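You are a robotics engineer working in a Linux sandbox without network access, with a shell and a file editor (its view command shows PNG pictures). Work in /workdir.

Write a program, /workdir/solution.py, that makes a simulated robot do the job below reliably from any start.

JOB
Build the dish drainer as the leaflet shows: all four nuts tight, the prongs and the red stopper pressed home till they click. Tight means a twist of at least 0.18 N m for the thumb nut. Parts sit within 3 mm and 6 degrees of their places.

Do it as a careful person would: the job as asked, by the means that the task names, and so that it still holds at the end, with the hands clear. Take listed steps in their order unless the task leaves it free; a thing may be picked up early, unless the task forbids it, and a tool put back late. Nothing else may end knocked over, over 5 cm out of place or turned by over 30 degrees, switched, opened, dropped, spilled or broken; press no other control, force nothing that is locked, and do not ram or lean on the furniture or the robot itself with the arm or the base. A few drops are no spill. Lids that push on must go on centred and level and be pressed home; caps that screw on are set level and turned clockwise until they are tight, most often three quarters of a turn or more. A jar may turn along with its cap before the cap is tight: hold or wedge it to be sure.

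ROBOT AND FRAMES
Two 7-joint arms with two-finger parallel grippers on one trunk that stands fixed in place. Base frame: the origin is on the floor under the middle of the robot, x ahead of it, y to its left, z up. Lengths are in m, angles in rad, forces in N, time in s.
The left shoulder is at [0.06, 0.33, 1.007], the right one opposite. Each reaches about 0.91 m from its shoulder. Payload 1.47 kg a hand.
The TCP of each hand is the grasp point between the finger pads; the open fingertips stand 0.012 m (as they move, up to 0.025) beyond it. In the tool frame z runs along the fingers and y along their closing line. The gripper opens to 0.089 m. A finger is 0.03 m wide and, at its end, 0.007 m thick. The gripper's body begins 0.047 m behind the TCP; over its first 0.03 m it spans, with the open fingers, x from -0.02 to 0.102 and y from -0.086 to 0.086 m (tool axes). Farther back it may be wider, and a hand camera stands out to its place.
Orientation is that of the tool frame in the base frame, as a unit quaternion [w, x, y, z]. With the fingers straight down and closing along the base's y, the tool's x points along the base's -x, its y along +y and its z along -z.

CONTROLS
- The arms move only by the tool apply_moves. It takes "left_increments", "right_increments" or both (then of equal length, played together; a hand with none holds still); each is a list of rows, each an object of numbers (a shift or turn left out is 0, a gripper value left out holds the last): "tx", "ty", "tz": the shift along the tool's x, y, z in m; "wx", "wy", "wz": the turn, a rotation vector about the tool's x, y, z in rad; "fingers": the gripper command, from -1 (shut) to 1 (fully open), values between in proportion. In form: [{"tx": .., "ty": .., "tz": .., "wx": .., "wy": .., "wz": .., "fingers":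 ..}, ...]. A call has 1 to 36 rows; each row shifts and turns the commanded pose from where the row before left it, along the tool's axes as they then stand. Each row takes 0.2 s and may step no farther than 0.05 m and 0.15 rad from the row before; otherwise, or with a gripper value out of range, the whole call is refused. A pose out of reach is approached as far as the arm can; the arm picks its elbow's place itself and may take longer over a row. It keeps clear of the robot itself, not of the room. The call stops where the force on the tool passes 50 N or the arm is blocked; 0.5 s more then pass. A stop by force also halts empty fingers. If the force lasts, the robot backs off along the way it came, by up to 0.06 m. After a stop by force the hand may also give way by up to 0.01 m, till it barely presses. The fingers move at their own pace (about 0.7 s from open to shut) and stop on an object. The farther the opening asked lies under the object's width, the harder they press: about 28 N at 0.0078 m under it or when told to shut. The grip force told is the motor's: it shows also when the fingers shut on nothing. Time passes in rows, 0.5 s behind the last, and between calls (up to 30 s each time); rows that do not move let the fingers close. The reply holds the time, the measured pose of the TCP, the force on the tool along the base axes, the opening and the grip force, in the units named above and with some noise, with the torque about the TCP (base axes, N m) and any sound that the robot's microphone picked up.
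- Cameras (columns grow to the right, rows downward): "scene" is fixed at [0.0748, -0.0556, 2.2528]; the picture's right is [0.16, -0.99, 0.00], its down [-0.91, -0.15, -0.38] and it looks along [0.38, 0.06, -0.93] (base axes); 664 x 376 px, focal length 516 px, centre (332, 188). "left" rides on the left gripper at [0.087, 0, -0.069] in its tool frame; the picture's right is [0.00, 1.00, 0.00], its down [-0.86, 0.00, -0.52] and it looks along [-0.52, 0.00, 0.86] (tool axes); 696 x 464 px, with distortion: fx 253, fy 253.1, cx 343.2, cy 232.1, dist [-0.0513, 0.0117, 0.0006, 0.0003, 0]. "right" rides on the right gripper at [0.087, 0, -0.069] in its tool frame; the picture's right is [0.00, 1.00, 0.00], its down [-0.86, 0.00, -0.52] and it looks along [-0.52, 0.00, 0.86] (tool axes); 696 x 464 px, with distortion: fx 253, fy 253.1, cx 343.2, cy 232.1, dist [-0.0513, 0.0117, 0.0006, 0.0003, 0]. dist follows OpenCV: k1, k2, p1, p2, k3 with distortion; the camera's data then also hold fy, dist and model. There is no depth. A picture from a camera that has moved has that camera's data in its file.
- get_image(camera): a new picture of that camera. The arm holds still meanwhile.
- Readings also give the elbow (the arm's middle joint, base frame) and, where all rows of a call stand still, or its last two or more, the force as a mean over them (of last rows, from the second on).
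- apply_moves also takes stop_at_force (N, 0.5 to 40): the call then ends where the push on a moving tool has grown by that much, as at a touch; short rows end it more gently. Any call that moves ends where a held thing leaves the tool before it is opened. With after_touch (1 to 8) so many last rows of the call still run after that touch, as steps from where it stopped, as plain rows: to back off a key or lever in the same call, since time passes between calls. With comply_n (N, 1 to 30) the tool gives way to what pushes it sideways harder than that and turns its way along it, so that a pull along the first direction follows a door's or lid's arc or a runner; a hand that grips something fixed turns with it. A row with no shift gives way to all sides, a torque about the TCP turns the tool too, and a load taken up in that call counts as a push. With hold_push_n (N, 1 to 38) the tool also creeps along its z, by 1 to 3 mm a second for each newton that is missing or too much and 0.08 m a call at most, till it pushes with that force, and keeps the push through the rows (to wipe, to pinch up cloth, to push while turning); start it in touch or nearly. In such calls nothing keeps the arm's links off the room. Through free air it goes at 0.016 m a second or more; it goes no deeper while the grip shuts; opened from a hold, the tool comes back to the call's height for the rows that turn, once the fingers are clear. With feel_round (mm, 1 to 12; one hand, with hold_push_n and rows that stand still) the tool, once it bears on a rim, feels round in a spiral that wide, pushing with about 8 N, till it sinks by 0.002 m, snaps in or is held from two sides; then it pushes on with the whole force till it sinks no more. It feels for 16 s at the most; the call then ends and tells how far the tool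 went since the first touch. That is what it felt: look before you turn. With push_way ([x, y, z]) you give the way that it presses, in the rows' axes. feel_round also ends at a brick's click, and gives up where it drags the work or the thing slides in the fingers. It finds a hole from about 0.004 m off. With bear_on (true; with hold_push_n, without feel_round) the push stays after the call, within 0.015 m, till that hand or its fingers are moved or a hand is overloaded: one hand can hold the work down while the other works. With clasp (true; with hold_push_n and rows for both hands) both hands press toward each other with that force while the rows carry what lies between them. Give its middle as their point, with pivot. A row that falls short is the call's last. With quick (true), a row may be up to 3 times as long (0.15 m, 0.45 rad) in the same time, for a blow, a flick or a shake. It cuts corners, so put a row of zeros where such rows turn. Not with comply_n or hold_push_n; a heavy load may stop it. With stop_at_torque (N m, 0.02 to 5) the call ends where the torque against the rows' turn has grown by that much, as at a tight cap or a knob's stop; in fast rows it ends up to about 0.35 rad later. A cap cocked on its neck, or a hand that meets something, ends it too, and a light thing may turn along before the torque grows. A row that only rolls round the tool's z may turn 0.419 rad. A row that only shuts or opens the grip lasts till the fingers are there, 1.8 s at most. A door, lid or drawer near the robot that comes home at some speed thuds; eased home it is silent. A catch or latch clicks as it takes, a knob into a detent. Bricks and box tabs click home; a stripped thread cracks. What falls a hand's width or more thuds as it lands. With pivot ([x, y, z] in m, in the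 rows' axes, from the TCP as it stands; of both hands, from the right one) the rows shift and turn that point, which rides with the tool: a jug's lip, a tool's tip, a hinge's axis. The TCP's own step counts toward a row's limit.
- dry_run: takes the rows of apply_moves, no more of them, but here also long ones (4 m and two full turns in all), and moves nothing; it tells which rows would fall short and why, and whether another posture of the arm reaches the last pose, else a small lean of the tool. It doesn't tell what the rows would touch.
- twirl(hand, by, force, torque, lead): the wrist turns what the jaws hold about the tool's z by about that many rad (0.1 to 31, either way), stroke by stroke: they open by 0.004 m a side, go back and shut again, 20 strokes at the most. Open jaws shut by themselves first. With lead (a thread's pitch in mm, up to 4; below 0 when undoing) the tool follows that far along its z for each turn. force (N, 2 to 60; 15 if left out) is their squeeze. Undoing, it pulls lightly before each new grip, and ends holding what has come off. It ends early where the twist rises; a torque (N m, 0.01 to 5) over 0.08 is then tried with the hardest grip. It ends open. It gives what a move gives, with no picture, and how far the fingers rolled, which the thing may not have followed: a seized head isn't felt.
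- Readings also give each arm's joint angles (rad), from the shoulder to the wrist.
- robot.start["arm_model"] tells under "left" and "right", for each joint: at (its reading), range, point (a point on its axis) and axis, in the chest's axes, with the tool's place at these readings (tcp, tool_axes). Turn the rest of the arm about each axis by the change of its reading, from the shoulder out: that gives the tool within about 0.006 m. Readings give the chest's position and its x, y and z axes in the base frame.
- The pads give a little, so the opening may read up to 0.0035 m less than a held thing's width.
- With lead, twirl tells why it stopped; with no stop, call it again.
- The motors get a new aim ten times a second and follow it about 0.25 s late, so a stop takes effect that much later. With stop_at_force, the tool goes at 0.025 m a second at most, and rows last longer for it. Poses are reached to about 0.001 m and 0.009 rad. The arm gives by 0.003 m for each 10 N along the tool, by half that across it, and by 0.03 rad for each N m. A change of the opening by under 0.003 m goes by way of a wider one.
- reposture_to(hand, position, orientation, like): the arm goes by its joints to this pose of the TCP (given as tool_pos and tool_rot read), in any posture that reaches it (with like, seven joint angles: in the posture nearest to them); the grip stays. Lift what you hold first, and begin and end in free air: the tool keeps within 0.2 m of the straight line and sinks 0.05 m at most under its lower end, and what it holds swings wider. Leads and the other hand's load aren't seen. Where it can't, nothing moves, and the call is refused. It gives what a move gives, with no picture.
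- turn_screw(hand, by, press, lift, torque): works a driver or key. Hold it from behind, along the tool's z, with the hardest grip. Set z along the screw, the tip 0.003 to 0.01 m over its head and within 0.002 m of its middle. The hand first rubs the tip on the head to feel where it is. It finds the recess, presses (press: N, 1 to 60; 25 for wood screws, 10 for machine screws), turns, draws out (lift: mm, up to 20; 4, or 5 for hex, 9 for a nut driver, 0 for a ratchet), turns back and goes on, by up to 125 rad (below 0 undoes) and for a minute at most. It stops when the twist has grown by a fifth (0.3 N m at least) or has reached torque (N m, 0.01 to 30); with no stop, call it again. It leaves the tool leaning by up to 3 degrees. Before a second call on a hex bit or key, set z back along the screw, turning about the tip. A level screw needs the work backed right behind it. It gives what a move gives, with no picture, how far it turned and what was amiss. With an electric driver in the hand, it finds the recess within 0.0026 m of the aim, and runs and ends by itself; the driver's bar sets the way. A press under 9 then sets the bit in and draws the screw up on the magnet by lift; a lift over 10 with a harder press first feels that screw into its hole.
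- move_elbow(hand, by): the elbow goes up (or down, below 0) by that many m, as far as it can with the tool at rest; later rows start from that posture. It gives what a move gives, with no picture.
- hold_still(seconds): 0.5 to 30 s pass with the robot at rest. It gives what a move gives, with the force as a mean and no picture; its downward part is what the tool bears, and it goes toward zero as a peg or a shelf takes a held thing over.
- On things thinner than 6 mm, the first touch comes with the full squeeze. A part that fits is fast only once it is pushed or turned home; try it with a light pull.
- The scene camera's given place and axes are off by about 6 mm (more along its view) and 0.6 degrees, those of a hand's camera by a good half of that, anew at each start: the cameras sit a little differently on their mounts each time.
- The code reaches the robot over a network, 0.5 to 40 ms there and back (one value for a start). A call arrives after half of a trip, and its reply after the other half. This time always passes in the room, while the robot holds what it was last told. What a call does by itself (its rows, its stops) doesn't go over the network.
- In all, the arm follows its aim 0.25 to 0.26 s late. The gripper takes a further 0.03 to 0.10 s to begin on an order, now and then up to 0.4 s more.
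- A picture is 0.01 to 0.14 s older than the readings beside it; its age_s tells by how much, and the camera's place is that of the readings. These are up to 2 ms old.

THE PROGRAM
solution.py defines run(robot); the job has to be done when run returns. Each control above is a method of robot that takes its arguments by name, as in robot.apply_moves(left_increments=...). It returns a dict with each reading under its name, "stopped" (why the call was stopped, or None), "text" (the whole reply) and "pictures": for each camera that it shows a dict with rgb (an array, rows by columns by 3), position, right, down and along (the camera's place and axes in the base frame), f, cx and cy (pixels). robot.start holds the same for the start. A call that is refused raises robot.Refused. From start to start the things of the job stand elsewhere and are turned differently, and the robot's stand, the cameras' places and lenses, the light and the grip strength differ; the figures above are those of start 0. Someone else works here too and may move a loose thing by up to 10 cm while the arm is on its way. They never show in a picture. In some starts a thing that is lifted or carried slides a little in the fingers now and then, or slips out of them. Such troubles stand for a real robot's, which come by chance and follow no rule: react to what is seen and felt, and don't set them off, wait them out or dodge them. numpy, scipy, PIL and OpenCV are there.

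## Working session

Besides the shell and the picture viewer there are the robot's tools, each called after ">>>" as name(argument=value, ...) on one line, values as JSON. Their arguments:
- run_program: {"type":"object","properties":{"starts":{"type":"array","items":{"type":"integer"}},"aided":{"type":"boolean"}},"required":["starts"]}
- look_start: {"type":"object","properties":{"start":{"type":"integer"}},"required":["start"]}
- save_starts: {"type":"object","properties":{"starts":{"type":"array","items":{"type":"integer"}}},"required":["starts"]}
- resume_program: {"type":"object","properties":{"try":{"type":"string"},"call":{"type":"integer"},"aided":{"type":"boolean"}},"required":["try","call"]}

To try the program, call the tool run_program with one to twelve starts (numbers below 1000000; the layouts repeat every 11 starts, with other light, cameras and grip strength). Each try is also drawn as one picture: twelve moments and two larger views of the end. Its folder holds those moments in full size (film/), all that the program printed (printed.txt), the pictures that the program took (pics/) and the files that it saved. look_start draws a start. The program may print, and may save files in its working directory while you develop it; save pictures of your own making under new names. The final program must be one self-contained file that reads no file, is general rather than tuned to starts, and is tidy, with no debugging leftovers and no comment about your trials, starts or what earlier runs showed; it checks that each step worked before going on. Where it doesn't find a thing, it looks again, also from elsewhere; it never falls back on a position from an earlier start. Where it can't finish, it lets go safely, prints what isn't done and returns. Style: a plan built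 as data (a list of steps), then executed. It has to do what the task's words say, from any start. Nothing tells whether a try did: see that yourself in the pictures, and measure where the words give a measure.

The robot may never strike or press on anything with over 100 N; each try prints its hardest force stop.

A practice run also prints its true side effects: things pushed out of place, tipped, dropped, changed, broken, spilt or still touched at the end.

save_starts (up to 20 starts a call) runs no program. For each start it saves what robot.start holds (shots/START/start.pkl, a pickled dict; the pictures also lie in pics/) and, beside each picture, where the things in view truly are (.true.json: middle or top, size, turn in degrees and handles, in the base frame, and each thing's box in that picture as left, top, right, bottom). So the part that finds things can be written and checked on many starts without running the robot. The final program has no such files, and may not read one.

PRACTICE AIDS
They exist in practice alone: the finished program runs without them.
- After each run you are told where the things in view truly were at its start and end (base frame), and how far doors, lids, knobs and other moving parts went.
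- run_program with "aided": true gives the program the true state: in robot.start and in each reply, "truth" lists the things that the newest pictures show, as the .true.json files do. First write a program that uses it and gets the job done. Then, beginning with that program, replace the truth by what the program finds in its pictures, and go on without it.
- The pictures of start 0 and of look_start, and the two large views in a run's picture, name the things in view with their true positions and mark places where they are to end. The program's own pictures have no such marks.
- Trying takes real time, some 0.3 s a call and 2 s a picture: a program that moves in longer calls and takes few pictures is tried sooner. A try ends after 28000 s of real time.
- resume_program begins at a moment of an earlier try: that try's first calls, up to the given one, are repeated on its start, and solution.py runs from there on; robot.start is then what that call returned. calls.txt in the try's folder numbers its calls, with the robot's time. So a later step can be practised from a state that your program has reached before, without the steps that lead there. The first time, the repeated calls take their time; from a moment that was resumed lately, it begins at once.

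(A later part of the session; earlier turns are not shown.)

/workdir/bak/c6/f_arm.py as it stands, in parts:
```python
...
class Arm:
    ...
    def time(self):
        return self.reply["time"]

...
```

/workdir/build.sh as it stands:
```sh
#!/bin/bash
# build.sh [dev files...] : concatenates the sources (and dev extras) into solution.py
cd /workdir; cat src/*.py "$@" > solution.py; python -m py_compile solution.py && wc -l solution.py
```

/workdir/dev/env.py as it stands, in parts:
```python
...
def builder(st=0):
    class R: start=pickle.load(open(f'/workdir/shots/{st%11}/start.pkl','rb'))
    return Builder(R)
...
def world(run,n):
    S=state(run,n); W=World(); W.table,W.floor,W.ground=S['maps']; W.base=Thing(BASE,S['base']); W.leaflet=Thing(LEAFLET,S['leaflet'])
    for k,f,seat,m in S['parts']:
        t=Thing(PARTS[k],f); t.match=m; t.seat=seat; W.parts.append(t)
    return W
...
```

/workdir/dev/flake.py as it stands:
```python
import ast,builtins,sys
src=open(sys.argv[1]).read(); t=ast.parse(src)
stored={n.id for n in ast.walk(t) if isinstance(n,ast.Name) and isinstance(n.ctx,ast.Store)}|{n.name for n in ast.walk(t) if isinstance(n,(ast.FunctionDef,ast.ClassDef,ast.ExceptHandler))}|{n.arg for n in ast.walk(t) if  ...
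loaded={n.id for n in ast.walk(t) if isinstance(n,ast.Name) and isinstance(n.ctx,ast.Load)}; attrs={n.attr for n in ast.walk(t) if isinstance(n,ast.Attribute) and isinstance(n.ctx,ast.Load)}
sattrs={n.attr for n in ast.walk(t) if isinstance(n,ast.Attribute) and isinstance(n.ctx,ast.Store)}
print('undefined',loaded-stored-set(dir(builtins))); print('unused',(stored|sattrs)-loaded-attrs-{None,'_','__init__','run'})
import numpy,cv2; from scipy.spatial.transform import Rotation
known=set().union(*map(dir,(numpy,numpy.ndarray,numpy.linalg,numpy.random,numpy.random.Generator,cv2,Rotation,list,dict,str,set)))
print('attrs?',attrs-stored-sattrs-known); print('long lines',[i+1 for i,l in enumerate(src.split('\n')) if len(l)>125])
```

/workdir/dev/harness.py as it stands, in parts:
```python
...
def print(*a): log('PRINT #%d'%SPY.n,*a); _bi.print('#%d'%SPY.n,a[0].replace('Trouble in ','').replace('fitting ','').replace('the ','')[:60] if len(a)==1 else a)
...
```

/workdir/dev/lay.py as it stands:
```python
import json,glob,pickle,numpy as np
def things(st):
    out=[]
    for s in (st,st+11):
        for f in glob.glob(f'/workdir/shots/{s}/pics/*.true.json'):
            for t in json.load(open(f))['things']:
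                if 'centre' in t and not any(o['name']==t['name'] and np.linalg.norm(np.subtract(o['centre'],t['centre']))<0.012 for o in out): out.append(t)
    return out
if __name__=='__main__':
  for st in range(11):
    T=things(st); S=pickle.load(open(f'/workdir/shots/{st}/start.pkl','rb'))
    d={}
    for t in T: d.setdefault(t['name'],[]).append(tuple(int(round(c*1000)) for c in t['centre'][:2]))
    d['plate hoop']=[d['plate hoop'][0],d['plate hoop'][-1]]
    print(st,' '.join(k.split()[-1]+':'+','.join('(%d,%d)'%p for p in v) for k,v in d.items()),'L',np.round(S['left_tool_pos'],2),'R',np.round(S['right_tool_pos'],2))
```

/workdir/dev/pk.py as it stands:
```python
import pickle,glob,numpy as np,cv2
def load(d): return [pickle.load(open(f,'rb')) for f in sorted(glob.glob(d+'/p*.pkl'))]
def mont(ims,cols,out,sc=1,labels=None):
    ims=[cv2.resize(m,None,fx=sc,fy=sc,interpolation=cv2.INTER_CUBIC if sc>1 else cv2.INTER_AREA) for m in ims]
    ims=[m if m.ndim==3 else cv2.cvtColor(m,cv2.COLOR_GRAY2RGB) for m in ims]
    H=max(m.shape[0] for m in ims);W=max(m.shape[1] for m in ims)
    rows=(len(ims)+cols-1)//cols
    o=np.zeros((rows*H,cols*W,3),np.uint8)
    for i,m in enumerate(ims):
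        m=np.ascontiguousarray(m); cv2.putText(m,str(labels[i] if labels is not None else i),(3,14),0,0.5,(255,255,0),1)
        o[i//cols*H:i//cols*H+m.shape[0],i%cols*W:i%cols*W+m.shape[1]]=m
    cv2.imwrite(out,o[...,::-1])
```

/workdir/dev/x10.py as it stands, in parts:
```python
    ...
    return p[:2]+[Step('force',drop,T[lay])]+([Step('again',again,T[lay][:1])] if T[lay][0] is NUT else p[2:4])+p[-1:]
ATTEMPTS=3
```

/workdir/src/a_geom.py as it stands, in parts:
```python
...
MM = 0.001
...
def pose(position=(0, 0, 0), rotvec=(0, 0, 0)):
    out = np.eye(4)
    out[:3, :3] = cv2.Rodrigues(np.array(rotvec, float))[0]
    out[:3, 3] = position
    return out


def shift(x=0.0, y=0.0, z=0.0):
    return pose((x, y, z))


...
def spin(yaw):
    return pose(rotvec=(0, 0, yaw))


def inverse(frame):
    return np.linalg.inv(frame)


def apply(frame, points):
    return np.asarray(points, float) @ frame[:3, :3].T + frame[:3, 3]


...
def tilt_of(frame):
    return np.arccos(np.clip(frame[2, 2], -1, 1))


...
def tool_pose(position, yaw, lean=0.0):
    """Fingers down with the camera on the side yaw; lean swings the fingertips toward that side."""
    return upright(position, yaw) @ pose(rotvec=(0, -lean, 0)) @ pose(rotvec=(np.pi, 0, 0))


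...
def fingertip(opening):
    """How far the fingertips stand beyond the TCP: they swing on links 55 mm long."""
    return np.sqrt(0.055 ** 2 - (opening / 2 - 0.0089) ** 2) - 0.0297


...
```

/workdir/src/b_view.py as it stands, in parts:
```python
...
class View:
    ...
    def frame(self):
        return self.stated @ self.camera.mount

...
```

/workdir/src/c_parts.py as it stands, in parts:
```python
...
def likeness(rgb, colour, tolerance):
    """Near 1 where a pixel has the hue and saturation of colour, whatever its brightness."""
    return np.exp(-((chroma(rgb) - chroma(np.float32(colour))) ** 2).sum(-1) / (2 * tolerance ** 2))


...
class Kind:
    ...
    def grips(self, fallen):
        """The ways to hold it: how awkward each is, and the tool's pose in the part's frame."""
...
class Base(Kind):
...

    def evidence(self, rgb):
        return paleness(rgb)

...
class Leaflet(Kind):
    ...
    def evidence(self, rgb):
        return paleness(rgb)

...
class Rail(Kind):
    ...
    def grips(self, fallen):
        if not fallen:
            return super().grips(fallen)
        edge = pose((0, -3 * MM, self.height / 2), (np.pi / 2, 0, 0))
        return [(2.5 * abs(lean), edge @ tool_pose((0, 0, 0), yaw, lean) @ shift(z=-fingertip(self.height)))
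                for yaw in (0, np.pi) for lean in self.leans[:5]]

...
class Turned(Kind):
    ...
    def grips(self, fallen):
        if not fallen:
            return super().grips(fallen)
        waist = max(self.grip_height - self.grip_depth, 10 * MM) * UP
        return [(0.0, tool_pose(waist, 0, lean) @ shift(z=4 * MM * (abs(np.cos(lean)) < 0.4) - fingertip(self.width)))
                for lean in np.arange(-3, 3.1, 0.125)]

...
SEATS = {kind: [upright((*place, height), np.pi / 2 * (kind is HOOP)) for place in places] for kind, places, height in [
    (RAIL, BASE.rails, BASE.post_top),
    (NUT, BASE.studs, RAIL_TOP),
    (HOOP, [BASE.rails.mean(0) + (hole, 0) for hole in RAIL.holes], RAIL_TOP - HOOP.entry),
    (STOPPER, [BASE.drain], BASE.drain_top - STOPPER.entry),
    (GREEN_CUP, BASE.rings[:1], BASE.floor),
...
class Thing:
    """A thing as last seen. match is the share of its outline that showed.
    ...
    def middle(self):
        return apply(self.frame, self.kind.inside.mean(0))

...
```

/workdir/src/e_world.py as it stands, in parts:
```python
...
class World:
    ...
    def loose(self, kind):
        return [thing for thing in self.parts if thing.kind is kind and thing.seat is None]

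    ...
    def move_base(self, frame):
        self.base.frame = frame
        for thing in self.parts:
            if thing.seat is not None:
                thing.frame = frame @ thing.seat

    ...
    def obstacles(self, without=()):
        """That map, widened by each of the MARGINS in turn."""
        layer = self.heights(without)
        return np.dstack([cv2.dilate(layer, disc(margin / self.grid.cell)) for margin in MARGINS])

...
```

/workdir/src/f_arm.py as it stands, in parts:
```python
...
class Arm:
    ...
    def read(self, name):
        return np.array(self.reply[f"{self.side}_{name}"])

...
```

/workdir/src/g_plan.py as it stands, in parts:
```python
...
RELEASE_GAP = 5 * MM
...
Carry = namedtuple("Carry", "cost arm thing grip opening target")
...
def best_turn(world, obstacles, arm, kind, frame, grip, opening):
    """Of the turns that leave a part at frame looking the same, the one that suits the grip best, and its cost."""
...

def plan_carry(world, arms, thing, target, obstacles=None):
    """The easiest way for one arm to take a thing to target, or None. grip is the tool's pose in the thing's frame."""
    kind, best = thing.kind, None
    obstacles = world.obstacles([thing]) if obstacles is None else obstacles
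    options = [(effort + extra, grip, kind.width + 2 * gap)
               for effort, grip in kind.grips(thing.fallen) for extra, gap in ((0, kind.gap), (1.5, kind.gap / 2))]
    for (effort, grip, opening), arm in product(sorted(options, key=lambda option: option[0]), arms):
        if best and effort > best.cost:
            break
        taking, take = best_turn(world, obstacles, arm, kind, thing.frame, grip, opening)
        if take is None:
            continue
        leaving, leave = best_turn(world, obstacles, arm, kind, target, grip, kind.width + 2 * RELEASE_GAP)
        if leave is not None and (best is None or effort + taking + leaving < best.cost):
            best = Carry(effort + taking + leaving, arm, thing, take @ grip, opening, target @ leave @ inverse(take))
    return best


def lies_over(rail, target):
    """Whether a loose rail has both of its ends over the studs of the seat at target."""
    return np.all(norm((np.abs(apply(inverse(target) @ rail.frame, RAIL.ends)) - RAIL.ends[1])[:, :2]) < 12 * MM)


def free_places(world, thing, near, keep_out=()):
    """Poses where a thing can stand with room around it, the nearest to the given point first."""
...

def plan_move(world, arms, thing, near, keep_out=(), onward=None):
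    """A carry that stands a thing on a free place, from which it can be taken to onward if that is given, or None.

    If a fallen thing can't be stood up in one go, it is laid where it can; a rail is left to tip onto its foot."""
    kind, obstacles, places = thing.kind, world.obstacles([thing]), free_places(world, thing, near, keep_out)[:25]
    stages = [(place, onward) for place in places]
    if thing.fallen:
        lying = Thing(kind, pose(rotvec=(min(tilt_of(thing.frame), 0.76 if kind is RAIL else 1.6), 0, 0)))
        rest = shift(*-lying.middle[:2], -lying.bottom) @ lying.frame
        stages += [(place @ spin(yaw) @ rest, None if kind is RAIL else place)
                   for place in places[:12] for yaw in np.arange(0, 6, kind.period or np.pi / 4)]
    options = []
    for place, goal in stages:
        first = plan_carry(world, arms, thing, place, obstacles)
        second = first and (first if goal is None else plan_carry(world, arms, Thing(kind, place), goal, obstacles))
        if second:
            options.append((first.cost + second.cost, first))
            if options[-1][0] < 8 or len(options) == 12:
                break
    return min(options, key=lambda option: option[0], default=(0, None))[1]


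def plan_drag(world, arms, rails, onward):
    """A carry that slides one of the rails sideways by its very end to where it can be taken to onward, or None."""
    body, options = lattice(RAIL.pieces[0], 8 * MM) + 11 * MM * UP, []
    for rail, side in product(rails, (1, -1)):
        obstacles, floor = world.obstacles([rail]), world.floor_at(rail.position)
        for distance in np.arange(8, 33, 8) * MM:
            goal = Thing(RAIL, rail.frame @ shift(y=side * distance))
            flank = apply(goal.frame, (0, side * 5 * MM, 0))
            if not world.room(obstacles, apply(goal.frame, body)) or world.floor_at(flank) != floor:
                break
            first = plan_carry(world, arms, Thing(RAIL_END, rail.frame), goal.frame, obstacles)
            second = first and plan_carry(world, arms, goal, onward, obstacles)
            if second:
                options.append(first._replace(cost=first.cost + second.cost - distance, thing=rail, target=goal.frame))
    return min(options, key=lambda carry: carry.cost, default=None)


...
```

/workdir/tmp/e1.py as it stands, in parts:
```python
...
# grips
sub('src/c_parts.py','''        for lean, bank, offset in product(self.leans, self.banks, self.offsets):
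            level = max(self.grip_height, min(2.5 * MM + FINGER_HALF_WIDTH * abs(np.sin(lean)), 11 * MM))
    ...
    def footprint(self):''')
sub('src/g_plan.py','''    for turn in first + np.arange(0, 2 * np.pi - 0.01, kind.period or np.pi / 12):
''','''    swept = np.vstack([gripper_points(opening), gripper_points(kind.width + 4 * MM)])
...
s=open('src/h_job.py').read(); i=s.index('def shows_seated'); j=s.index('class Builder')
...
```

```bash
cd /workdir; cp bak/solution_c13.py solution.py; for s in 249 244 245 247 250 248; do echo "== $s"; grep "^real" runs/041_start$s/log.txt; stat -c %y runs/041_start$s/printed.txt; done; for s in 249 244 245; do echo "== $s"; grep -v "^   #\|fit \|^> look" runs/041_start$s/log.txt | sed -n '/forced/,$p' | cut -c1-260; done; stat -c '%y %n' runs/040_*/printed.txt; uptime; nproc
```

```text
== 249
real 1441.434417963028
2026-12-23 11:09:58.370654008 +0000
== 244
real 1781.7991242408752
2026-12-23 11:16:46.678635671 +0000
== 245
real 955.9592866897583
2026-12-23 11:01:52.942675808 +0000
== 247
real 1069.8471052646637
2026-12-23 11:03:47.398670668 +0000
== 250
real 704.8333625793457
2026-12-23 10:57:42.490687056 +0000
== 248
real 842.990567445755
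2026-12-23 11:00:38.714679142 +0000
== 249
PRINT #142 Trouble in force: forced
> recover
  seated nut False m0.15 [0. 0. 0. 0. 0. 0.]
  seated nut False m0.11 [0. 0. 0. 0. 0. 0.]
  seated nut False m0.18 [0. 0. 0. 0. 0. 0.]
  seated nut False m0.13 [0. 0. 0. 0. 0. 0.]
  seated nut False m0.17 [0. 0. 0. 0. 0. 0.]
  seated nut False m0.00 [0. 0. 0. 0. 0. 0.]
  seated nut False m0.16 [0. 0. 0. 0. 0. 0.]
  seated nut False m0.14 [0. 0. 0. 0. 0. 0.]
  seated nut False m0.00 [0. 0. 0. 0. 0. 0.]
  seated nut False m0.26 [0. 0. 0. 0. 0. 0.]
  seated nut False m0.31 [0. 0. 0. 0. 0. 0.]
  seated nut False m0.34 [0. 0. 0. 0. 0. 0.]
  seated nut False m0.00 [0. 0. 0. 0. 0. 0.]
  seated nut False m0.00 [0. 0. 0. 0. 0. 0.]
  seated nut False m0.17 [0. 0. 0. 0. 0. 0.]
  seated nut False m0.11 [0. 0. 0. 0. 0. 0.]
  seated nut False m0.17 [0. 0. 0. 0. 0. 0.]
  seated nut False m0.34 [0. 0. 0. 0. 0. 0.]
  seated nut False m0.13 [0. 0. 0. 0. 0. 0.]
  seated nut False m0.00 [0. 0. 0. 0. 0. 0.]
  seated nut False m0.33 [0. 0. 0. 0. 0. 0.]
  seated nut False m0.00 [0. 0. 0. 0. 0. 0.]
  seated nut True m0.49 [-0.4  0.7 -0.2 -2.1 -3.8 -0.1]
  seated nut False m0.18 [-0.4  0.7 -0.2 -2.1 -3.8 -0.1]
  seated nut False m0.00 [-0.4  0.7 -0.2 -2.1 -3.8 -0.1]
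  seated nut True m0.54 [-0.7 -0.3  2.3  2.1  1.5 -0. ]
  seated nut False m0.00 [-0.7 -0.3  2.3  2.1  1.5 -0. ]
  seated nut False m0.00 [-0.7 -0.3  2.3  2.1  1.5 -0. ]
  spot nut [363.9 412.7 744. ] T0 s0.65 m0.89 [211.4 204.4 740. ] T0 s0.56 m0.89 [306.2 173.8 756. ] T180 s0.70 m0.74 [ 189.4 -114.2  740. ] T0 s0.34 m0.73
  SEEN [('hoop', [0.47, -0.167, 0.791], 5), ('hoop', [0.47, -0.319, 0.791], 5), ('hoop', [0.47, -0.357, 0.791], 5), (' nut', [0.306, 0.174, 0.748], 180)]
  truth []
  spot nut [211.6 204.5 740. ] T0 s0.54 m0.81 [306.3 173.5 756. ] T180 s0.67 m0.68
  GATHER [([676.0, 434.0, 749.0], 0, np.float64(0.82)), ([364.0, 413.0, 753.0], 0, np.float64(0.89)), ([212.0, 205.0, 749.0], 0, np.float64(0.81)), ([306.0, 173.0, 747.0], 180, np.float64(0.68))]
  TRUE [([0.363, 0.413, 0.752], -44.0, 0), ([0.675, 0.434, 0.748], 108.0, 0), ([0.21, 0.205, 0.748], -88.0, 0), ([0.306, 0.174, 0.748], -93.0, 180)]
> make_way
> move_aside
> move_aside
> take ('nut', 'left', array([211.6, 204.5, 740. ]), 'cost 1.8 lean -0.45')
> approach ('nut', 'left', array([211.6, 204.5, 740. ]), 'cost 1.8 lean -0.45')
> set_down
  spot nut [249.3 -21.7 740. ] T0 s0.80 m0.82
  GATHER [([676.0, 434.0, 749.0], 0, np.float64(0.82)), ([364.0, 413.0, 753.0], 0, np.float64(0.89)), ([249.0, -22.0, 749.0], 0, np.float64(0.82)), ([306.0, 173.0, 747.0], 180, np.float64(0.68))]
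  TRUE [([0.363, 0.413, 0.752], -44.0, 0), ([0.675, 0.434, 0.748], 108.0, 0), ([0.249, -0.022, 0.748], -73.0, 0), ([0.306, 0.174, 0.748], -93.0, 180)]
> make_way
> move_aside
> move_aside
> take ('rail', 'left', array([395.9, 300.2, 744. ]), 'cost 1.5 lean 0.00')
> approach ('rail', 'left', array([395.9, 300.2, 744. ]), 'cost 1.5 lean 0.00')
> set_down
  GATHER [([676.0, 434.0, 749.0], 0, np.float64(0.82)), ([364.0, 413.0, 753.0], 0, np.float64(0.89)), ([249.0, -22.0, 749.0], 0, np.float64(0.82)), ([306.0, 173.0, 747.0], 180, np.float64(0.68))]
  TRUE [([0.363, 0.413, 0.752], -44.0, 0), ([0.675, 0.434, 0.748], 108.0, 0), ([0.249, -0.022, 0.748], -73.0, 0), ([0.306, 0.174, 0.748], -93.0, 180)]
> make_way
> move_aside
PRINT #273 Trouble in again: no hand can bring a nut to its place
> recover
  GATHER [([676.0, 434.0, 749.0], 0, np.float64(0.82)), ([364.0, 413.0, 753.0], 0, np.float64(0.89)), ([249.0, -22.0, 749.0], 0, np.float64(0.82)), ([306.0, 173.0, 747.0], 180, np.float64(0.68))]
  TRUE [([0.363, 0.413, 0.752], -44.0, 0), ([0.675, 0.434, 0.748], 108.0, 0), ([0.249, -0.022, 0.748], -73.0, 0), ([0.306, 0.174, 0.748], -93.0, 180)]
> make_way
> move_aside
PRINT #273 Trouble in again: no hand can bring a nut to its place
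> recover
  GATHER [([676.0, 434.0, 749.0], 0, np.float64(0.82)), ([364.0, 413.0, 753.0], 0, np.float64(0.89)), ([249.0, -22.0, 749.0], 0, np.float64(0.82)), ([306.0, 173.0, 747.0], 180, np.float64(0.68))]
  TRUE [([0.363, 0.413, 0.752], -44.0, 0), ([0.675, 0.434, 0.748], 108.0, 0), ([0.249, -0.022, 0.748], -73.0, 0), ([0.306, 0.174, 0.748], -93.0, 180)]
> make_way
> move_aside
PRINT #273 Trouble in again: no hand can bring a nut to its place
PRINT #275 Not done: again, taking the hands away
real 1441.434417963028
== 244
PRINT #151 Trouble in force: forced
> recover
  seated nut False m0.24 [0. 0. 0. 0. 0. 0.]
  seated nut False m0.15 [0. 0. 0. 0. 0. 0.]
  seated nut False m0.32 [0. 0. 0. 0. 0. 0.]
  seated nut False m0.22 [0. 0. 0. 0. 0. 0.]
  seated nut False m0.16 [0. 0. 0. 0. 0. 0.]
  seated nut False m0.00 [0. 0. 0. 0. 0. 0.]
  seated nut False m0.19 [0. 0. 0. 0. 0. 0.]
  seated nut False m0.10 [0. 0. 0. 0. 0. 0.]
  seated nut False m0.20 [0. 0. 0. 0. 0. 0.]
  seated nut False m0.00 [0. 0. 0. 0. 0. 0.]
  seated nut False m0.22 [0. 0. 0. 0. 0. 0.]
  seated nut False m0.18 [0. 0. 0. 0. 0. 0.]
  seated nut False m0.17 [0. 0. 0. 0. 0. 0.]
  seated nut False m0.28 [0. 0. 0. 0. 0. 0.]
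  seated nut False m0.00 [0. 0. 0. 0. 0. 0.]
  seated nut False m0.28 [0. 0. 0. 0. 0. 0.]
  seated nut False m0.35 [0. 0. 0. 0. 0. 0.]
  seated nut False m0.14 [0. 0. 0. 0. 0. 0.]
  seated nut True m0.61 [ 1.5  0.6 -0.1  2.9  4.2 -0. ]
  seated nut False m0.26 [ 1.5  0.6 -0.1  2.9  4.2 -0. ]
  seated nut False m0.06 [ 1.5  0.6 -0.1  2.9  4.2 -0. ]
  seated nut False m0.16 [ 1.5  0.6 -0.1  2.9  4.2 -0. ]
  seated nut False m0.28 [ 1.5  0.6 -0.1  2.9  4.2 -0. ]
  seated nut False m0.35 [ 1.5  0.6 -0.1  2.9  4.2 -0. ]
  seated nut False m0.00 [0. 0. 0. 0. 0. 0.]
  seated nut False m0.14 [0. 0. 0. 0. 0. 0.]
  seated nut False m0.40 [0. 0. 0. 0. 0. 0.]
  seated nut False m0.23 [0. 0. 0. 0. 0. 0.]
  seated nut False m0.26 [0. 0. 0. 0. 0. 0.]
  seated nut False m0.13 [0. 0. 0. 0. 0. 0.]
  seated nut False m0.00 [0. 0. 0. 0. 0. 0.]
  seated nut False m0.12 [0. 0. 0. 0. 0. 0.]
  spot nut [443.1 134.1 764. ] T180 s0.53 m0.82 [738.5 290.4 740. ] T0 s0.51 m0.79
  SEEN [('hoop', [0.62, -0.166, 0.791], 5), ('hoop', [0.62, -0.318, 0.791], 5), ('hoop', [0.62, -0.356, 0.791], 5), (' nut', [0.443, 0.133, 0.756], 180)]
  truth []
  spot nut [517.8 492.1 744. ] T0 s0.63 m0.74
  spot nut [443.3 134.3 764. ] T180 s0.57 m0.83
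  GATHER [([804.0, 439.0, 749.0], 0, np.float64(0.82)), ([518.0, 492.0, 753.0], 0, np.float64(0.74)), ([738.0, 290.0, 749.0], 0, np.float64(0.79)), ([443.0, 134.0, 755.0], 180, np.float64(0.83))]
  TRUE [([0.443, 0.133, 0.756], -79.0, 180), ([0.738, 0.289, 0.748], -149.0, 0), ([0.804, 0.437, 0.748], -145.0, 0), ([0.518, 0.491, 0.752], 72.0, 0)]
> make_way
> move_aside
> move_aside
> take ('prong', 'left', array([368. , 267.4, 740. ]), 'cost 0.0 lean 0.00')
> approach ('prong', 'left', array([368. , 267.4, 740. ]), 'cost 0.0 lean 0.00')
> set_down
  GATHER [([804.0, 439.0, 749.0], 0, np.float64(0.82)), ([518.0, 492.0, 753.0], 0, np.float64(0.74)), ([738.0, 290.0, 749.0], 0, np.float64(0.79)), ([443.0, 134.0, 755.0], 180, np.float64(0.83))]
  TRUE [([0.443, 0.133, 0.756], -79.0, 180), ([0.738, 0.289, 0.748], -149.0, 0), ([0.804, 0.437, 0.748], -145.0, 0), ([0.518, 0.491, 0.752], 72.0, 0)]
> make_way
> move_aside
> move_aside
> take ('rail', 'left', array([545.1, 301.4, 744. ]), 'cost 3.1 lean -0.15')
> approach ('rail', 'left', array([545.1, 301.4, 744. ]), 'cost 3.1 lean -0.15')
> set_down
  GATHER [([804.0, 439.0, 749.0], 0, np.float64(0.82)), ([518.0, 492.0, 753.0], 0, np.float64(0.74)), ([738.0, 290.0, 749.0], 0, np.float64(0.79)), ([443.0, 134.0, 755.0], 180, np.float64(0.83))]
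  TRUE [([0.443, 0.133, 0.756], -79.0, 180), ([0.738, 0.289, 0.748], -149.0, 0), ([0.804, 0.437, 0.748], -145.0, 0), ([0.518, 0.491, 0.752], 72.0, 0)]
> make_way
> move_aside
PRINT #272 Trouble in again: no hand can bring a nut to its place
> recover
  GATHER [([804.0, 439.0, 749.0], 0, np.float64(0.82)), ([518.0, 492.0, 753.0], 0, np.float64(0.74)), ([738.0, 290.0, 749.0], 0, np.float64(0.79)), ([443.0, 134.0, 755.0], 180, np.float64(0.83))]
  TRUE [([0.443, 0.133, 0.756], -79.0, 180), ([0.738, 0.289, 0.748], -149.0, 0), ([0.804, 0.437, 0.748], -145.0, 0), ([0.518, 0.491, 0.752], 72.0, 0)]
> make_way
> move_aside
PRINT #272 Trouble in again: no hand can bring a nut to its place
> recover
  GATHER [([804.0, 439.0, 749.0], 0, np.float64(0.82)), ([518.0, 492.0, 753.0], 0, np.float64(0.74)), ([738.0, 290.0, 749.0], 0, np.float64(0.79)), ([443.0, 134.0, 755.0], 180, np.float64(0.83))]
  TRUE [([0.443, 0.133, 0.756], -79.0, 180), ([0.738, 0.289, 0.748], -149.0, 0), ([0.804, 0.437, 0.748], -145.0, 0), ([0.518, 0.491, 0.752], 72.0, 0)]
> make_way
> move_aside
PRINT #272 Trouble in again: no hand can bring a nut to its place
PRINT #275 Not done: again, taking the hands away
real 1781.7991242408752
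== 245
PRINT #154 Trouble in force: forced
> recover
  seated nut False m0.16 [0. 0. 0. 0. 0. 0.]
  seated nut False m0.26 [0. 0. 0. 0. 0. 0.]
  seated nut False m0.12 [0. 0. 0. 0. 0. 0.]
  seated nut False m0.32 [0. 0. 0. 0. 0. 0.]
  seated nut False m0.20 [0. 0. 0. 0. 0. 0.]
  seated nut False m0.13 [0. 0. 0. 0. 0. 0.]
  seated nut False m0.13 [0. 0. 0. 0. 0. 0.]
  seated nut False m0.08 [0. 0. 0. 0. 0. 0.]
  seated nut False m0.08 [0. 0. 0. 0. 0. 0.]
  seated nut False m0.19 [0. 0. 0. 0. 0. 0.]
  seated nut False m0.00 [0. 0. 0. 0. 0. 0.]
  seated nut False m0.25 [0. 0. 0. 0. 0. 0.]
  seated nut False m0.00 [0. 0. 0. 0. 0. 0.]
  seated nut False m0.00 [0. 0. 0. 0. 0. 0.]
  seated nut False m0.25 [0. 0. 0. 0. 0. 0.]
  seated nut False m0.29 [0. 0. 0. 0. 0. 0.]
  seated nut False m0.17 [0. 0. 0. 0. 0. 0.]
  seated nut False m0.18 [0. 0. 0. 0. 0. 0.]
  seated nut True m0.52 [ 0.8  2.2  2.8 -9.1  1.4  0. ]
  seated nut False m0.00 [ 0.8  2.2  2.8 -9.1  1.4  0. ]
  seated nut False m0.16 [ 0.8  2.2  2.8 -9.1  1.4  0. ]
  seated nut False m0.27 [ 0.8  2.2  2.8 -9.1  1.4  0. ]
  seated nut False m0.07 [ 0.8  2.2  2.8 -9.1  1.4  0. ]
  seated nut False m0.05 [ 0.8  2.2  2.8 -9.1  1.4  0. ]
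  seated nut False m0.00 [0. 0. 0. 0. 0. 0.]
  seated nut False m0.06 [0. 0. 0. 0. 0. 0.]
  seated nut False m0.00 [0. 0. 0. 0. 0. 0.]
  seated nut False m0.08 [0. 0. 0. 0. 0. 0.]
  seated nut False m0.11 [0. 0. 0. 0. 0. 0.]
  seated nut False m0.00 [0. 0. 0. 0. 0. 0.]
  seated nut False m0.16 [0. 0. 0. 0. 0. 0.]
  seated nut False m0.13 [0. 0. 0. 0. 0. 0.]
  spot nut [559.5 -21.6 748. ] T0 s0.29 m0.52
  SEEN [('hoop', [0.59, -0.26, 0.791], 5), ('hoop', [0.583, -0.412, 0.791], 5), ('hoop', [0.581, -0.45, 0.791], 5), (' nut', [0.16, -0.024, 0.056], 23)]
  truth []
  spot nut
  GATHER [([501.0, 384.0, 753.0], 0, np.float64(0.82)), ([368.0, 311.0, 753.0], 0, np.float64(0.79)), ([664.0, 397.0, 749.0], 0, np.float64(0.76)), ([559.0, -22.0, 757.0], 0, 0.0)]
  TRUE [([0.16, -0.024, 0.056], -29.0, 23), ([0.663, 0.397, 0.748], 151.0, 0), ([0.367, 0.312, 0.752], 84.0, 0), ([0.501, 0.385, 0.752], -142.0, 0)]
> take ('nut', 'right', array([559.5, -21.6, 748. ]), 'cost 3.3 lean 0.00')
> approach ('nut', 'right', array([559.5, -21.6, 748. ]), 'cost 3.3 lean 0.00')
PRINT #224 Trouble in again: the nut isn't where it was
> recover
  seated nut False m0.00 [0. 0. 0. 0. 0. 0.]
  seated nut False m0.12 [0. 0. 0. 0. 0. 0.]
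  seated nut False m0.26 [0. 0. 0. 0. 0. 0.]
  seated nut False m0.00 [0. 0. 0. 0. 0. 0.]
  seated nut False m0.12 [0. 0. 0. 0. 0. 0.]
  seated nut False m0.27 [0. 0. 0. 0. 0. 0.]
  seated nut False m0.08 [0. 0. 0. 0. 0. 0.]
  seated nut False m0.00 [0. 0. 0. 0. 0. 0.]
  seated nut False m0.09 [0. 0. 0. 0. 0. 0.]
  seated nut False m0.16 [0. 0. 0. 0. 0. 0.]
  seated nut False m0.15 [0. 0. 0. 0. 0. 0.]
  seated nut False m0.19 [0. 0. 0. 0. 0. 0.]
  seated nut False m0.23 [0. 0. 0. 0. 0. 0.]
  seated nut False m0.16 [0. 0. 0. 0. 0. 0.]
  seated nut False m0.03 [0. 0. 0. 0. 0. 0.]
  seated nut False m0.10 [0. 0. 0. 0. 0. 0.]
  seated nut False m0.08 [0. 0. 0. 0. 0. 0.]
  seated nut False m0.15 [0. 0. 0. 0. 0. 0.]
  seated nut False m0.21 [0. 0. 0. 0. 0. 0.]
  seated nut False m0.05 [0. 0. 0. 0. 0. 0.]
  seated nut False m0.11 [0. 0. 0. 0. 0. 0.]
  seated nut False m0.31 [0. 0. 0. 0. 0. 0.]
  seated nut False m0.16 [0. 0. 0. 0. 0. 0.]
  seated nut False m0.00 [0. 0. 0. 0. 0. 0.]
  seated nut False m0.09 [0. 0. 0. 0. 0. 0.]
  seated nut False m0.09 [0. 0. 0. 0. 0. 0.]
  seated nut True m0.71 [ 2.2 -0.6 -0.1  3.6 10.8  0. ]
  seated nut True m0.65 [ -1.9   2.1   5.8  -7.6 -10.5   0.1]
  seated nut False m0.04 [ -1.9   2.1   5.8  -7.6 -10.5   0.1]
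  seated nut False m0.06 [ -1.9   2.1   5.8  -7.6 -10.5   0.1]
  seated nut False m0.00 [ -1.9   2.1   5.8  -7.6 -10.5   0.1]
  seated nut False m0.15 [ -1.9   2.1   5.8  -7.6 -10.5   0.1]
  spot nut
  SEEN [('hoop', [0.59, -0.26, 0.791], 5), ('hoop', [0.583, -0.412, 0.791], 5), ('hoop', [0.581, -0.45, 0.791], 5), (' nut', [0.16, -0.024, 0.056], 22)]
  truth []
  GATHER [([501.0, 384.0, 753.0], 0, np.float64(0.82)), ([368.0, 311.0, 753.0], 0, np.float64(0.79)), ([664.0, 397.0, 749.0], 0, np.float64(0.76))]
  TRUE [([0.16, -0.024, 0.056], -29.0, 22), ([0.663, 0.397, 0.748], 151.0, 0), ([0.367, 0.312, 0.752], 84.0, 0), ([0.501, 0.385, 0.752], -142.0, 0)]
PRINT #254 Trouble in again: no loose nut was found
> recover
  GATHER [([501.0, 384.0, 753.0], 0, np.float64(0.82)), ([368.0, 311.0, 753.0], 0, np.float64(0.79)), ([664.0, 397.0, 749.0], 0, np.float64(0.76))]
  TRUE [([0.16, -0.024, 0.056], -29.0, 22), ([0.663, 0.397, 0.748], 151.0, 0), ([0.367, 0.312, 0.752], 84.0, 0), ([0.501, 0.385, 0.752], -142.0, 0)]
PRINT #254 Trouble in again: no loose nut was found
PRINT #258 Not done: again, taking the hands away
real 955.9592866897583
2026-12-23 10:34:46.090748868 +0000 runs/040_start245/printed.txt
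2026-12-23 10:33:40.390751819 +0000 runs/040_start246/printed.txt
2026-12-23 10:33:21.054752687 +0000 runs/040_start247/printed.txt
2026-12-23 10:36:50.270743291 +0000 runs/040_start248/printed.txt
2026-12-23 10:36:32.682744081 +0000 runs/040_start249/printed.txt
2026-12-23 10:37:59.930740163 +0000 runs/040_start250/printed.txt
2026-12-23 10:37:23.098741817 +0000 runs/040_start251/printed.txt
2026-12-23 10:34:40.550749117 +0000 runs/040_start252/printed.txt
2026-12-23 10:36:03.362745398 +0000 runs/040_start253/printed.txt
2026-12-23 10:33:52.426751278 +0000 runs/040_start254/printed.txt
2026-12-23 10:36:59.218742889 +0000 runs/040_start255/printed.txt
 11:17:42 up 21:46,  0 users,  load average: 0.26, 0.93, 1.50
2
```

```bash
cd /workdir/dev; cat > t52.py <<'E'
from env import *
for run in ('041_start249','041_start244'):
    fs=sorted(glob.glob(f'/workdir/runs/{run}/s[0-9]*.pkl')); print([f[-8:-4] for f in fs])
    W=world(run,230); B=builder(int(run[-3:])); B.world=W
    for a in B.arms: a.wall=W.wall
    t=[t for t in W.loose(NUT) if t.fallen][0]; print(run,t.middle,apply(inverse(W.base.frame),t.middle)*1000)
    ob=W.obstacles([t]); t0=time.time()
    for (e,g),lean in zip(NUT.grips(True),np.arange(-3,3.1,.125)):
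        for op in (NUT.width+20*MM,NUT.width+10*MM):
            for a in B.arms:
                c,tk=best_turn(W,ob,a,NUT,t.frame,g,op)
                if tk is not None: print(' lean %.2f'%lean,op,a.side,'%.1f'%c)
    print(time.time()-t0)
E
python t52.py; grep -n "def tool_pose" -A8 ../src/*.py; grep -n "def fingertip" -B2 -A25 ../src/*.py; grep -n "def reaches" -B22 -A25 ../src/f_arm.py
```

```text
['0113', '0187']
041_start249 [0.31 0.17 0.75] [-114.74 -140.05    6.8 ]
 lean -3.00 0.046 left 5.4
 lean -3.00 0.036000000000000004 left 5.4
 lean 3.00 0.046 left 8.0
 lean 3.00 0.036000000000000004 left 8.0
1.1659321784973145
['0110', '0187']
041_start244 [0.44 0.13 0.75] [-71.58 -95.51  14.8 ]
 lean -2.75 0.036000000000000004 right 8.4
 lean 2.75 0.036000000000000004 left 8.0
 lean 2.75 0.036000000000000004 right 8.2
1.8769242763519287
../src/a_geom.py:92:def tool_pose(position, yaw, lean=0.0):
../src/a_geom.py-93-    """Fingers down with the camera on the side yaw; lean swings the fingertips toward that side."""
../src/a_geom.py-94-    return upright(position, yaw) @ pose(rotvec=(0, -lean, 0)) @ pose(rotvec=(np.pi, 0, 0))
../src/a_geom.py-95-
../src/a_geom.py-96-
../src/a_geom.py-97-# ---------------------------------------------------------------------------- the gripper's shape
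../src/a_geom.py-98-
../src/a_geom.py-99-FULLY_OPEN = 88.7 * MM
../src/a_geom.py-100-FINGER_HALF_WIDTH = 15.5 * MM
../src/a_geom.py-101-
../src/a_geom.py-102-
../src/a_geom.py:103:def fingertip(opening):
../src/a_geom.py-104-    """How far the fingertips stand beyond the TCP: they swing on links 55 mm long."""
../src/a_geom.py-105-    return np.sqrt(0.055 ** 2 - (opening / 2 - 0.0089) ** 2) - 0.0297
../src/a_geom.py-106-
../src/a_geom.py-107-
../src/a_geom.py-108-def finger_blocks(opening):
../src/a_geom.py-109-    """The corners of the fingers and of their links, in tool axes."""
../src/a_geom.py-110-    inner, tip, wide = opening / 2, fingertip(opening), (-FINGER_HALF_WIDTH, FINGER_HALF_WIDTH)
../src/a_geom.py-111-    end = box(wide, (inner, inner + 0.007), [tip])
../src/a_geom.py-112-    neck = box(wide, (inner, inner + 0.015), [tip - 0.008])
../src/a_geom.py-113-    root = box(wide, (inner, inner + 0.015), [tip - 0.037])
../src/a_geom.py-114-    knuckle = box(wide, (inner, inner + 0.036), [tip - 0.056])
../src/a_geom.py-115-    hinge = box(wide, (0.008, 0.075), [-0.06])
../src/a_geom.py-116-    faces = [end, neck, root, knuckle, hinge]
../src/a_geom.py-117-    return [np.vstack(pair) * [1, side, 1] for pair in zip(faces, faces[1:]) for side in (1, -1)]
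../src/a_geom.py-118-
../src/a_geom.py-119-
72-    def roll(self, tool):
73-        """About how far the last joint stands from its middle."""
74-        x, y, _ = (tool[:3, 3] - self.shoulder) @ tool[:3, :3]
75-        return np.arctan2(y, x)
76-
77-    def fold(self, tool):
78-        """How far the elbow stands behind the shoulder."""
79-        return max(-self.elbow(tool)[:2] @ unit(self.wrist(tool)[:2]), 0)
80-
81-    def cramped(self, tool):
82-        """Whether the tool leans far on a folded arm, whose elbow is then apt to swing out."""
83-        return tool[2, 2] > -0.84 and self.stretch(tool) < 0.45
84-
85-    def stride(self, tool):
86-        """How many rows may pass near this pose before the elbow is seen to."""
87-        return 1 if self.cramped(tool) else 3 if self.fold(tool) > 0.06 else 6
88-
89-    def clears_wall(self, tool, spare=0.0):
90-        """Whether the arm keeps away from what hangs on the wall, even if its folded elbow swings out."""
91-        outermost = min(self.wrist(tool)[1] - spare, self.elbow(tool)[1] - 0.6 * self.fold(tool))
92-        return self.shoulder[1] + outermost > self.wall + WALL_SPACE
93-
94:    def reaches(self, tool):
95-        return (WRIST_NEAREST < self.stretch(tool) < WRIST_FARTHEST and abs(self.roll(tool)) < ROLL_LIMIT
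96-                and self.sign * (tool[1, 3] + 0.1 * tool[1, 0]) > -0.12 - 0.25 * tool[0, 3]
97-                and self.sign * self.bearing(tool) > -1.0 and self.bend(tool) > -0.15 and self.clears_wall(tool))
98-
99-    def at_ease(self, tool):
100-        return self.reaches(tool) and self.bend(tool) > 0.2 and self.fold(tool) < 0.09 and self.clears_wall(tool, 0.03)
101-
102-    def strain(self, tool):
103-        stretch = self.stretch(tool)
104-        return (0.1 * self.roll(tool) ** 2 + 30 * max(stretch - 0.6, 0.23 - stretch, 0)
105-                + 15 * max(0.3 - self.bend(tool), 0) + 8 * (self.cramped(tool) and self.shoulder[1] < self.wall + 0.35))
106-
107-    def between(self, start, goal, step=0.045):
108-        """Poses a row apart that lead to goal without winding up the wrist or leaving the arm's reach."""
109-        ends = []
110-        for tool in (start, goal):
111-            swing = unit(np.cross(tool[:3, 2], UP)) * (np.pi - tilt_of(tool))
112-            yaw, bearing = yaw_of(pose(rotvec=-swing) @ tool), self.bearing(tool)
113-            ends.append(np.r_[tool[:3, 3] - self.shoulder, swing, bearing + wrap(yaw - bearing)])
114-        change = ends[1] - ends[0]
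115-        count = int(max(norm(change[:3]) / step, (norm(change[3:6]) + abs(change[6])) / 0.14)) + 1
116-        nearest = min(norm(ends[0][:2]), norm(ends[1][:2]), 0.28)
117-        farthest, poses = max(self.stretch(start), self.stretch(goal), WRIST_FARTHEST - 10 * MM), []
118-        for state in np.linspace(*ends, count + 1)[1:]:
119-            state[0] = max(state[0], np.sqrt(max(nearest ** 2 - state[1] ** 2, 0)))
```

```bash
cd /workdir/dev; cat > t53.py <<'E'
from env import *
for run in (sys.argv[1],):
    W=world(run,230); B=builder(int(run[-3:])); B.world=W
    for a in B.arms: a.wall=W.wall
    t=[t for t in W.loose(NUT) if t.fallen][0]
    ob=W.obstacles([t]); t0=time.time()
    ps=free_places(W,t,(t.position+(0.45,0,0))/2); print(len(ps),time.time()-t0)
    G=[g for (e,g),lean in zip(NUT.grips(True),np.arange(-3,3.1,.125)) if abs(lean)==2.75]
    ly=Thing(NUT,pose(rotvec=(1.6,0,0))); rest=shift(*-ly.middle[:2],-ly.bottom)@ly.frame
    for i,p in enumerate(ps):
        r=[(round(best_turn(W,ob,a,NUT,p@spin(y)@rest,g,0.036)[0],1),a.side[0],k,round(y,1)) for y in np.arange(0,6,np.pi/4) for k,g in enumerate(G) for a in B.arms]
        r=sorted(x for x in r if x[0]<99)
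        if r or i<12: print(i,p[:2,3],[(float(a),b,c,float(d)) for a,b,c,d in r[:3]])
    print(time.time()-t0)
E
python t53.py 041_start244 > ../tmp/o1 & python t53.py 041_start249 > ../tmp/o2; wait; cat ../tmp/o1 ../tmp/o2
```

```text
35 0.15200233459472656
0 [0.71 0.06] [(8.3, 'l', 1, 0.0), (8.5, 'r', 1, 3.1)]
1 [ 0.69 -0.04] [(8.3, 'l', 1, 0.0)]
2 [ 0.45 -0.2 ] [(3.3, 'l', 1, 0.0), (3.5, 'r', 1, 0.0), (8.4, 'r', 1, 0.8)]
3 [0.71 0.12] []
4 [ 0.51 -0.2 ] [(8.4, 'r', 1, 0.8)]
5 [0.71 0.18] [(0.6, 'l', 1, 0.0)]
6 [0.73 0.  ] []
7 [ 0.69 -0.1 ] []
8 [ 0.45 -0.26] [(8.4, 'r', 1, 0.0), (8.4, 'r', 1, 0.8)]
9 [0.73 0.24] [(4.1, 'l', 1, 0.0)]
10 [ 0.51 -0.26] [(8.4, 'r', 1, 0.8)]
11 [0.45 0.42] [(0.4, 'l', 1, 0.8), (1.4, 'l', 1, 3.1), (1.5, 'l', 1, 3.9)]
13 [0.51 0.42] [(0.4, 'l', 1, 3.1), (1.5, 'l', 1, 3.9)]
14 [0.57 0.42] [(0.4, 'l', 1, 3.1)]
15 [ 0.45 -0.32] [(8.4, 'r', 1, 0.0), (8.9, 'r', 1, 0.8)]
17 [ 0.51 -0.32] [(8.3, 'r', 1, 0.8)]
18 [0.63 0.42] [(0.4, 'l', 1, 3.1)]
24 [ 0.45 -0.44] [(8.4, 'r', 1, 0.0)]
28 [ 0.45 -0.5 ] [(9.4, 'r', 1, 0.0)]
3.085615873336792
54 0.22647738456726074
0 [0.29 0.04] []
1 [ 0.29 -0.02] []
2 [ 0.29 -0.08] []
3 [0.59 0.28] [(1.4, 'l', 1, 0.0)]
4 [ 0.35 -0.2 ] []
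5 [ 0.29 -0.2 ] []
6 [ 0.59 -0.14] []
7 [0.59 0.34] [(1.4, 'l', 1, 0.0)]
8 [0.43 0.42] [(0.4, 'l', 1, 3.1)]
9 [0.31 0.42] [(1.5, 'l', 1, 3.1)]
10 [0.65 0.3 ] [(0.3, 'l', 1, 0.8), (0.4, 'l', 1, 0.0)]
11 [0.49 0.42] [(0.4, 'l', 1, 3.1)]
13 [0.59 0.4 ] [(1.4, 'l', 1, 0.0)]
14 [0.65 0.36] [(0.4, 'l', 1, 0.0), (1.3, 'l', 1, 0.8)]
15 [0.71 0.3 ] [(0.3, 'l', 1, 0.8), (1.1, 'l', 1, 0.0)]
21 [0.71 0.36] [(0.3, 'l', 1, 0.8)]
23 [0.77 0.3 ] [(0.3, 'l', 1, 0.8)]
27 [0.77 0.36] [(0.3, 'l', 1, 0.8)]
28 [0.65 0.48] [(0.3, 'l', 1, 0.8)]
29 [0.73 0.42] [(8.3, 'l', 1, 0.8), (8.3, 'l', 1, 2.4)]
31 [ 0.77 -0.22] [(0.2, 'r', 1, 2.4)]
34 [0.71 0.48] [(0.3, 'l', 1, 0.8)]
37 [0.79 0.42] [(0.3, 'l', 1, 0.8)]
43 [ 0.61 -0.44] [(1.4, 'r', 1, 0.0)]
48 [ 0.57 -0.5 ] [(2.6, 'r', 1, 5.5)]
50 [ 0.77 -0.4 ] [(0.2, 'r', 1, 0.8)]
51 [ 0.63 -0.5 ] [(3.3, 'r', 1, 0.0)]
53 [ 0.79 -0.46] [(0.2, 'r', 1, 0.8)]
5.080570220947266
```

```bash
cd /workdir; python - <<'E'
p='src/g_plan.py'; s=open(p).read()
old=s[s.index("def plan_carry("):s.index("def lies_over")]
new='''def plan_carries(world, arms, thing, targets, obstacles):
    """For each target, the easiest way for one arm to take a thing there, or None.

    A carry's grip is the tool's pose in the thing's frame."""
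    kind, takes = thing.kind, {}
    options = [(effort + extra, grip, kind.width + 2 * gap, arm) for effort, grip in kind.grips(thing.fallen)
               for extra, gap in ((0, kind.gap), (1.5, kind.gap / 2)) for arm in arms]
    for target in targets:
        best = None
        for number, (effort, grip, opening, arm) in enumerate(sorted(options, key=lambda option: option[0])):
            if best and effort > best.cost:
                break
            if number not in takes:
                takes[number] = best_turn(world, obstacles, arm, kind, thing.frame, grip, opening)
            taking, take = takes[number]
            if take is None:
                continue
            leaving, leave = best_turn(world, obstacles, arm, kind, target, grip, kind.width + 2 * RELEASE_GAP)
            cost = effort + taking + leaving
            if leave is not None and (best is None or cost < best.cost):
                best = Carry(cost, arm, thing, take @ grip, opening, target @ leave @ inverse(take))
        yield best


def plan_carry(world, arms, thing, target, obstacles=None):
    obstacles = world.obstacles([thing]) if obstacles is None else obstacles
    return next(plan_carries(world, arms, thing, [target], obstacles))


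'''
s=s.replace(old,new)
old=s[s.index("def plan_move("):s.index("def plan_drag")]
new='''def laid(kind, tilt):
    """The pose of a part that rests at this tilt with its middle over the origin."""
    thing = Thing(kind, pose(rotvec=(tilt, 0, 0)))
    return shift(*-thing.middle[:2], -thing.bottom) @ thing.frame


def plan_move(world, arms, thing, near, keep_out=(), onward=None):
    """A carry that stands a thing on a free place, from which it can be taken to onward if that is given, or None.

    If a fallen thing can't be stood up in one go, it is laid where it can; a rail is left to tip onto its foot. One
    that is upside down where the hand has no room to lean is first brought into the open as it is."""
    kind, obstacles, places = thing.kind, world.obstacles([thing]), free_places(world, thing, near, keep_out)[:25]
    stages, tilt = [(place, onward) for place in places], tilt_of(thing.frame)
    if thing.fallen:
        rest = laid(kind, min(tilt, 0.76 if kind is RAIL else 1.6))
        stages += [(place @ spin(yaw) @ rest, None if kind is RAIL else place)
                   for place in places for yaw in np.arange(0, 6, kind.period or np.pi / 4)]
    options = []
    for (place, goal), first in zip(stages, plan_carries(world, arms, thing, [at for at, _ in stages], obstacles)):
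        second = first and (first if goal is None else plan_carry(world, arms, Thing(kind, place), goal, obstacles))
        if second:
            options.append((first.cost + second.cost, first))
            if options[-1][0] < 8 or len(options) == 12:
                break
    if not options and tilt > 2:
        carries = plan_carries(world, arms, thing, [place @ laid(kind, np.pi) for place in places], obstacles)
        options = [(carry.cost, carry) for carry in carries if carry]
    return min(options, key=lambda option: option[0], default=(0, None))[1]


'''
s=s.replace(old,new); open(p,'w').write(s)
p='src/c_parts.py'; s=open(p).read()
old=s[s.index("        return [(0.0, tool_pose(waist"):s.index("    def evidence(self, rgb):\n        return likeness(rgb, self.colour, 0.1")]
new='''        depths = [(lean, 4 * MM * (abs(np.cos(lean)) < 0.4)) for lean in np.arange(-3, 3.2, 0.125)]
        return [(4.0 * bool(offset), tool_pose(waist, 0, lean) @ shift(x=offset, z=depth - fingertip(self.width)))
                for offset in self.offsets for lean, depth in depths]

'''
s=s.replace(old,new); open(p,'w').write(s)
E
grep -n "def shift" -A2 src/a_geom.py
cd dev; cat > t54.py <<'E'
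from env import *
run=sys.argv[1]
W=world(run,230); B=builder(int(run[-3:])); B.world=W
for a in B.arms: a.wall=W.wall
t=[t for t in W.loose(NUT) if t.fallen][0]
if '244' in run: t.frame[:2,3]=(0.4433,0.1343)
for r,s in zip(W.loose(RAIL),SEATS[RAIL]): r.seat=s
W.move_base(W.base.frame)
target=W.base.frame@SEATS[NUT][2]
for k in range(4):
    if not t.fallen: print('final',plan_carry(W,B.arms,t,target).cost); break
    t0=time.time(); c=plan_move(W,B.arms,t,(t.position+(0.45,0,0))/2,onward=target)
    print(run,'%.1fs'%(time.time()-t0),c and (round(c.cost,1),c.arm.side,c.opening,c.target[:3,3],'tilt %.2f'%tilt_of(c.target),'leans %.2f %.2f'%(np.pi-tilt_of(t.frame@c.grip),np.pi-tilt_of(c.target@c.grip)),apply(inverse(c.grip),(0,0,.01))*1000))
    if not c: break
    t.frame=shift(z=-4*MM)@c.target
E
timeout 150 python t54.py 041_start244 > ../tmp/o1 2>&1 & timeout 150 python t54.py 041_start249 > ../tmp/o2 2>&1; wait; cat ../tmp/o1 ../tmp/o2
```

```text
27:def shift(x=0.0, y=0.0, z=0.0):
28-    return pose((x, y, z))
29-
041_start244 39.0s (np.float64(9.2), 'left', np.float64(0.036000000000000004), array([0.57, 0.33, 0.76]), 'tilt 1.60', 'leans 0.89 0.65', array([-8.  ,  0.  , 25.15]))
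041_start244 1.0s (np.float64(0.5), 'left', np.float64(0.046), array([0.51, 0.32, 0.75]), 'tilt 0.00', 'leans 0.60 1.00', array([ 0.  ,  0.  , 25.15]))
final 0.4144676977030713
041_start249 21.1s (np.float64(3.3), 'left', np.float64(0.046), array([0.59, 0.34, 0.76]), 'tilt 3.14', 'leans 0.02 0.02', array([-0.  ,  0.  , 25.15]))
041_start249 6.1s (np.float64(1.4), 'left', np.float64(0.046), array([0.59, 0.29, 0.76]), 'tilt 1.60', 'leans 0.39 1.15', array([-0.  ,  0.  , 25.15]))
041_start249 1.8s (np.float64(3.4), 'left', np.float64(0.036000000000000004), array([0.59, 0.28, 0.74]), 'tilt 0.00', 'leans 0.54 1.12', array([ 0.  ,  0.  , 25.15]))
final 1.3134987434704777
```

```bash
cd /workdir; sed -i 's/^ATTEMPTS=3/ATTEMPTS=2/' dev/x10.py; ./build.sh; python dev/flake.py solution.py; awk 'length>120' solution.py; ./build.sh dev/harness.py dev/x10.py
```

```text
2086 solution.py
undefined set()
unused set()
attrs? {'arguments', 'label', 'get_image', 'reposture_to', '_replace', 'apply_moves', 'Refused'}
long lines []
2208 solution.py
```

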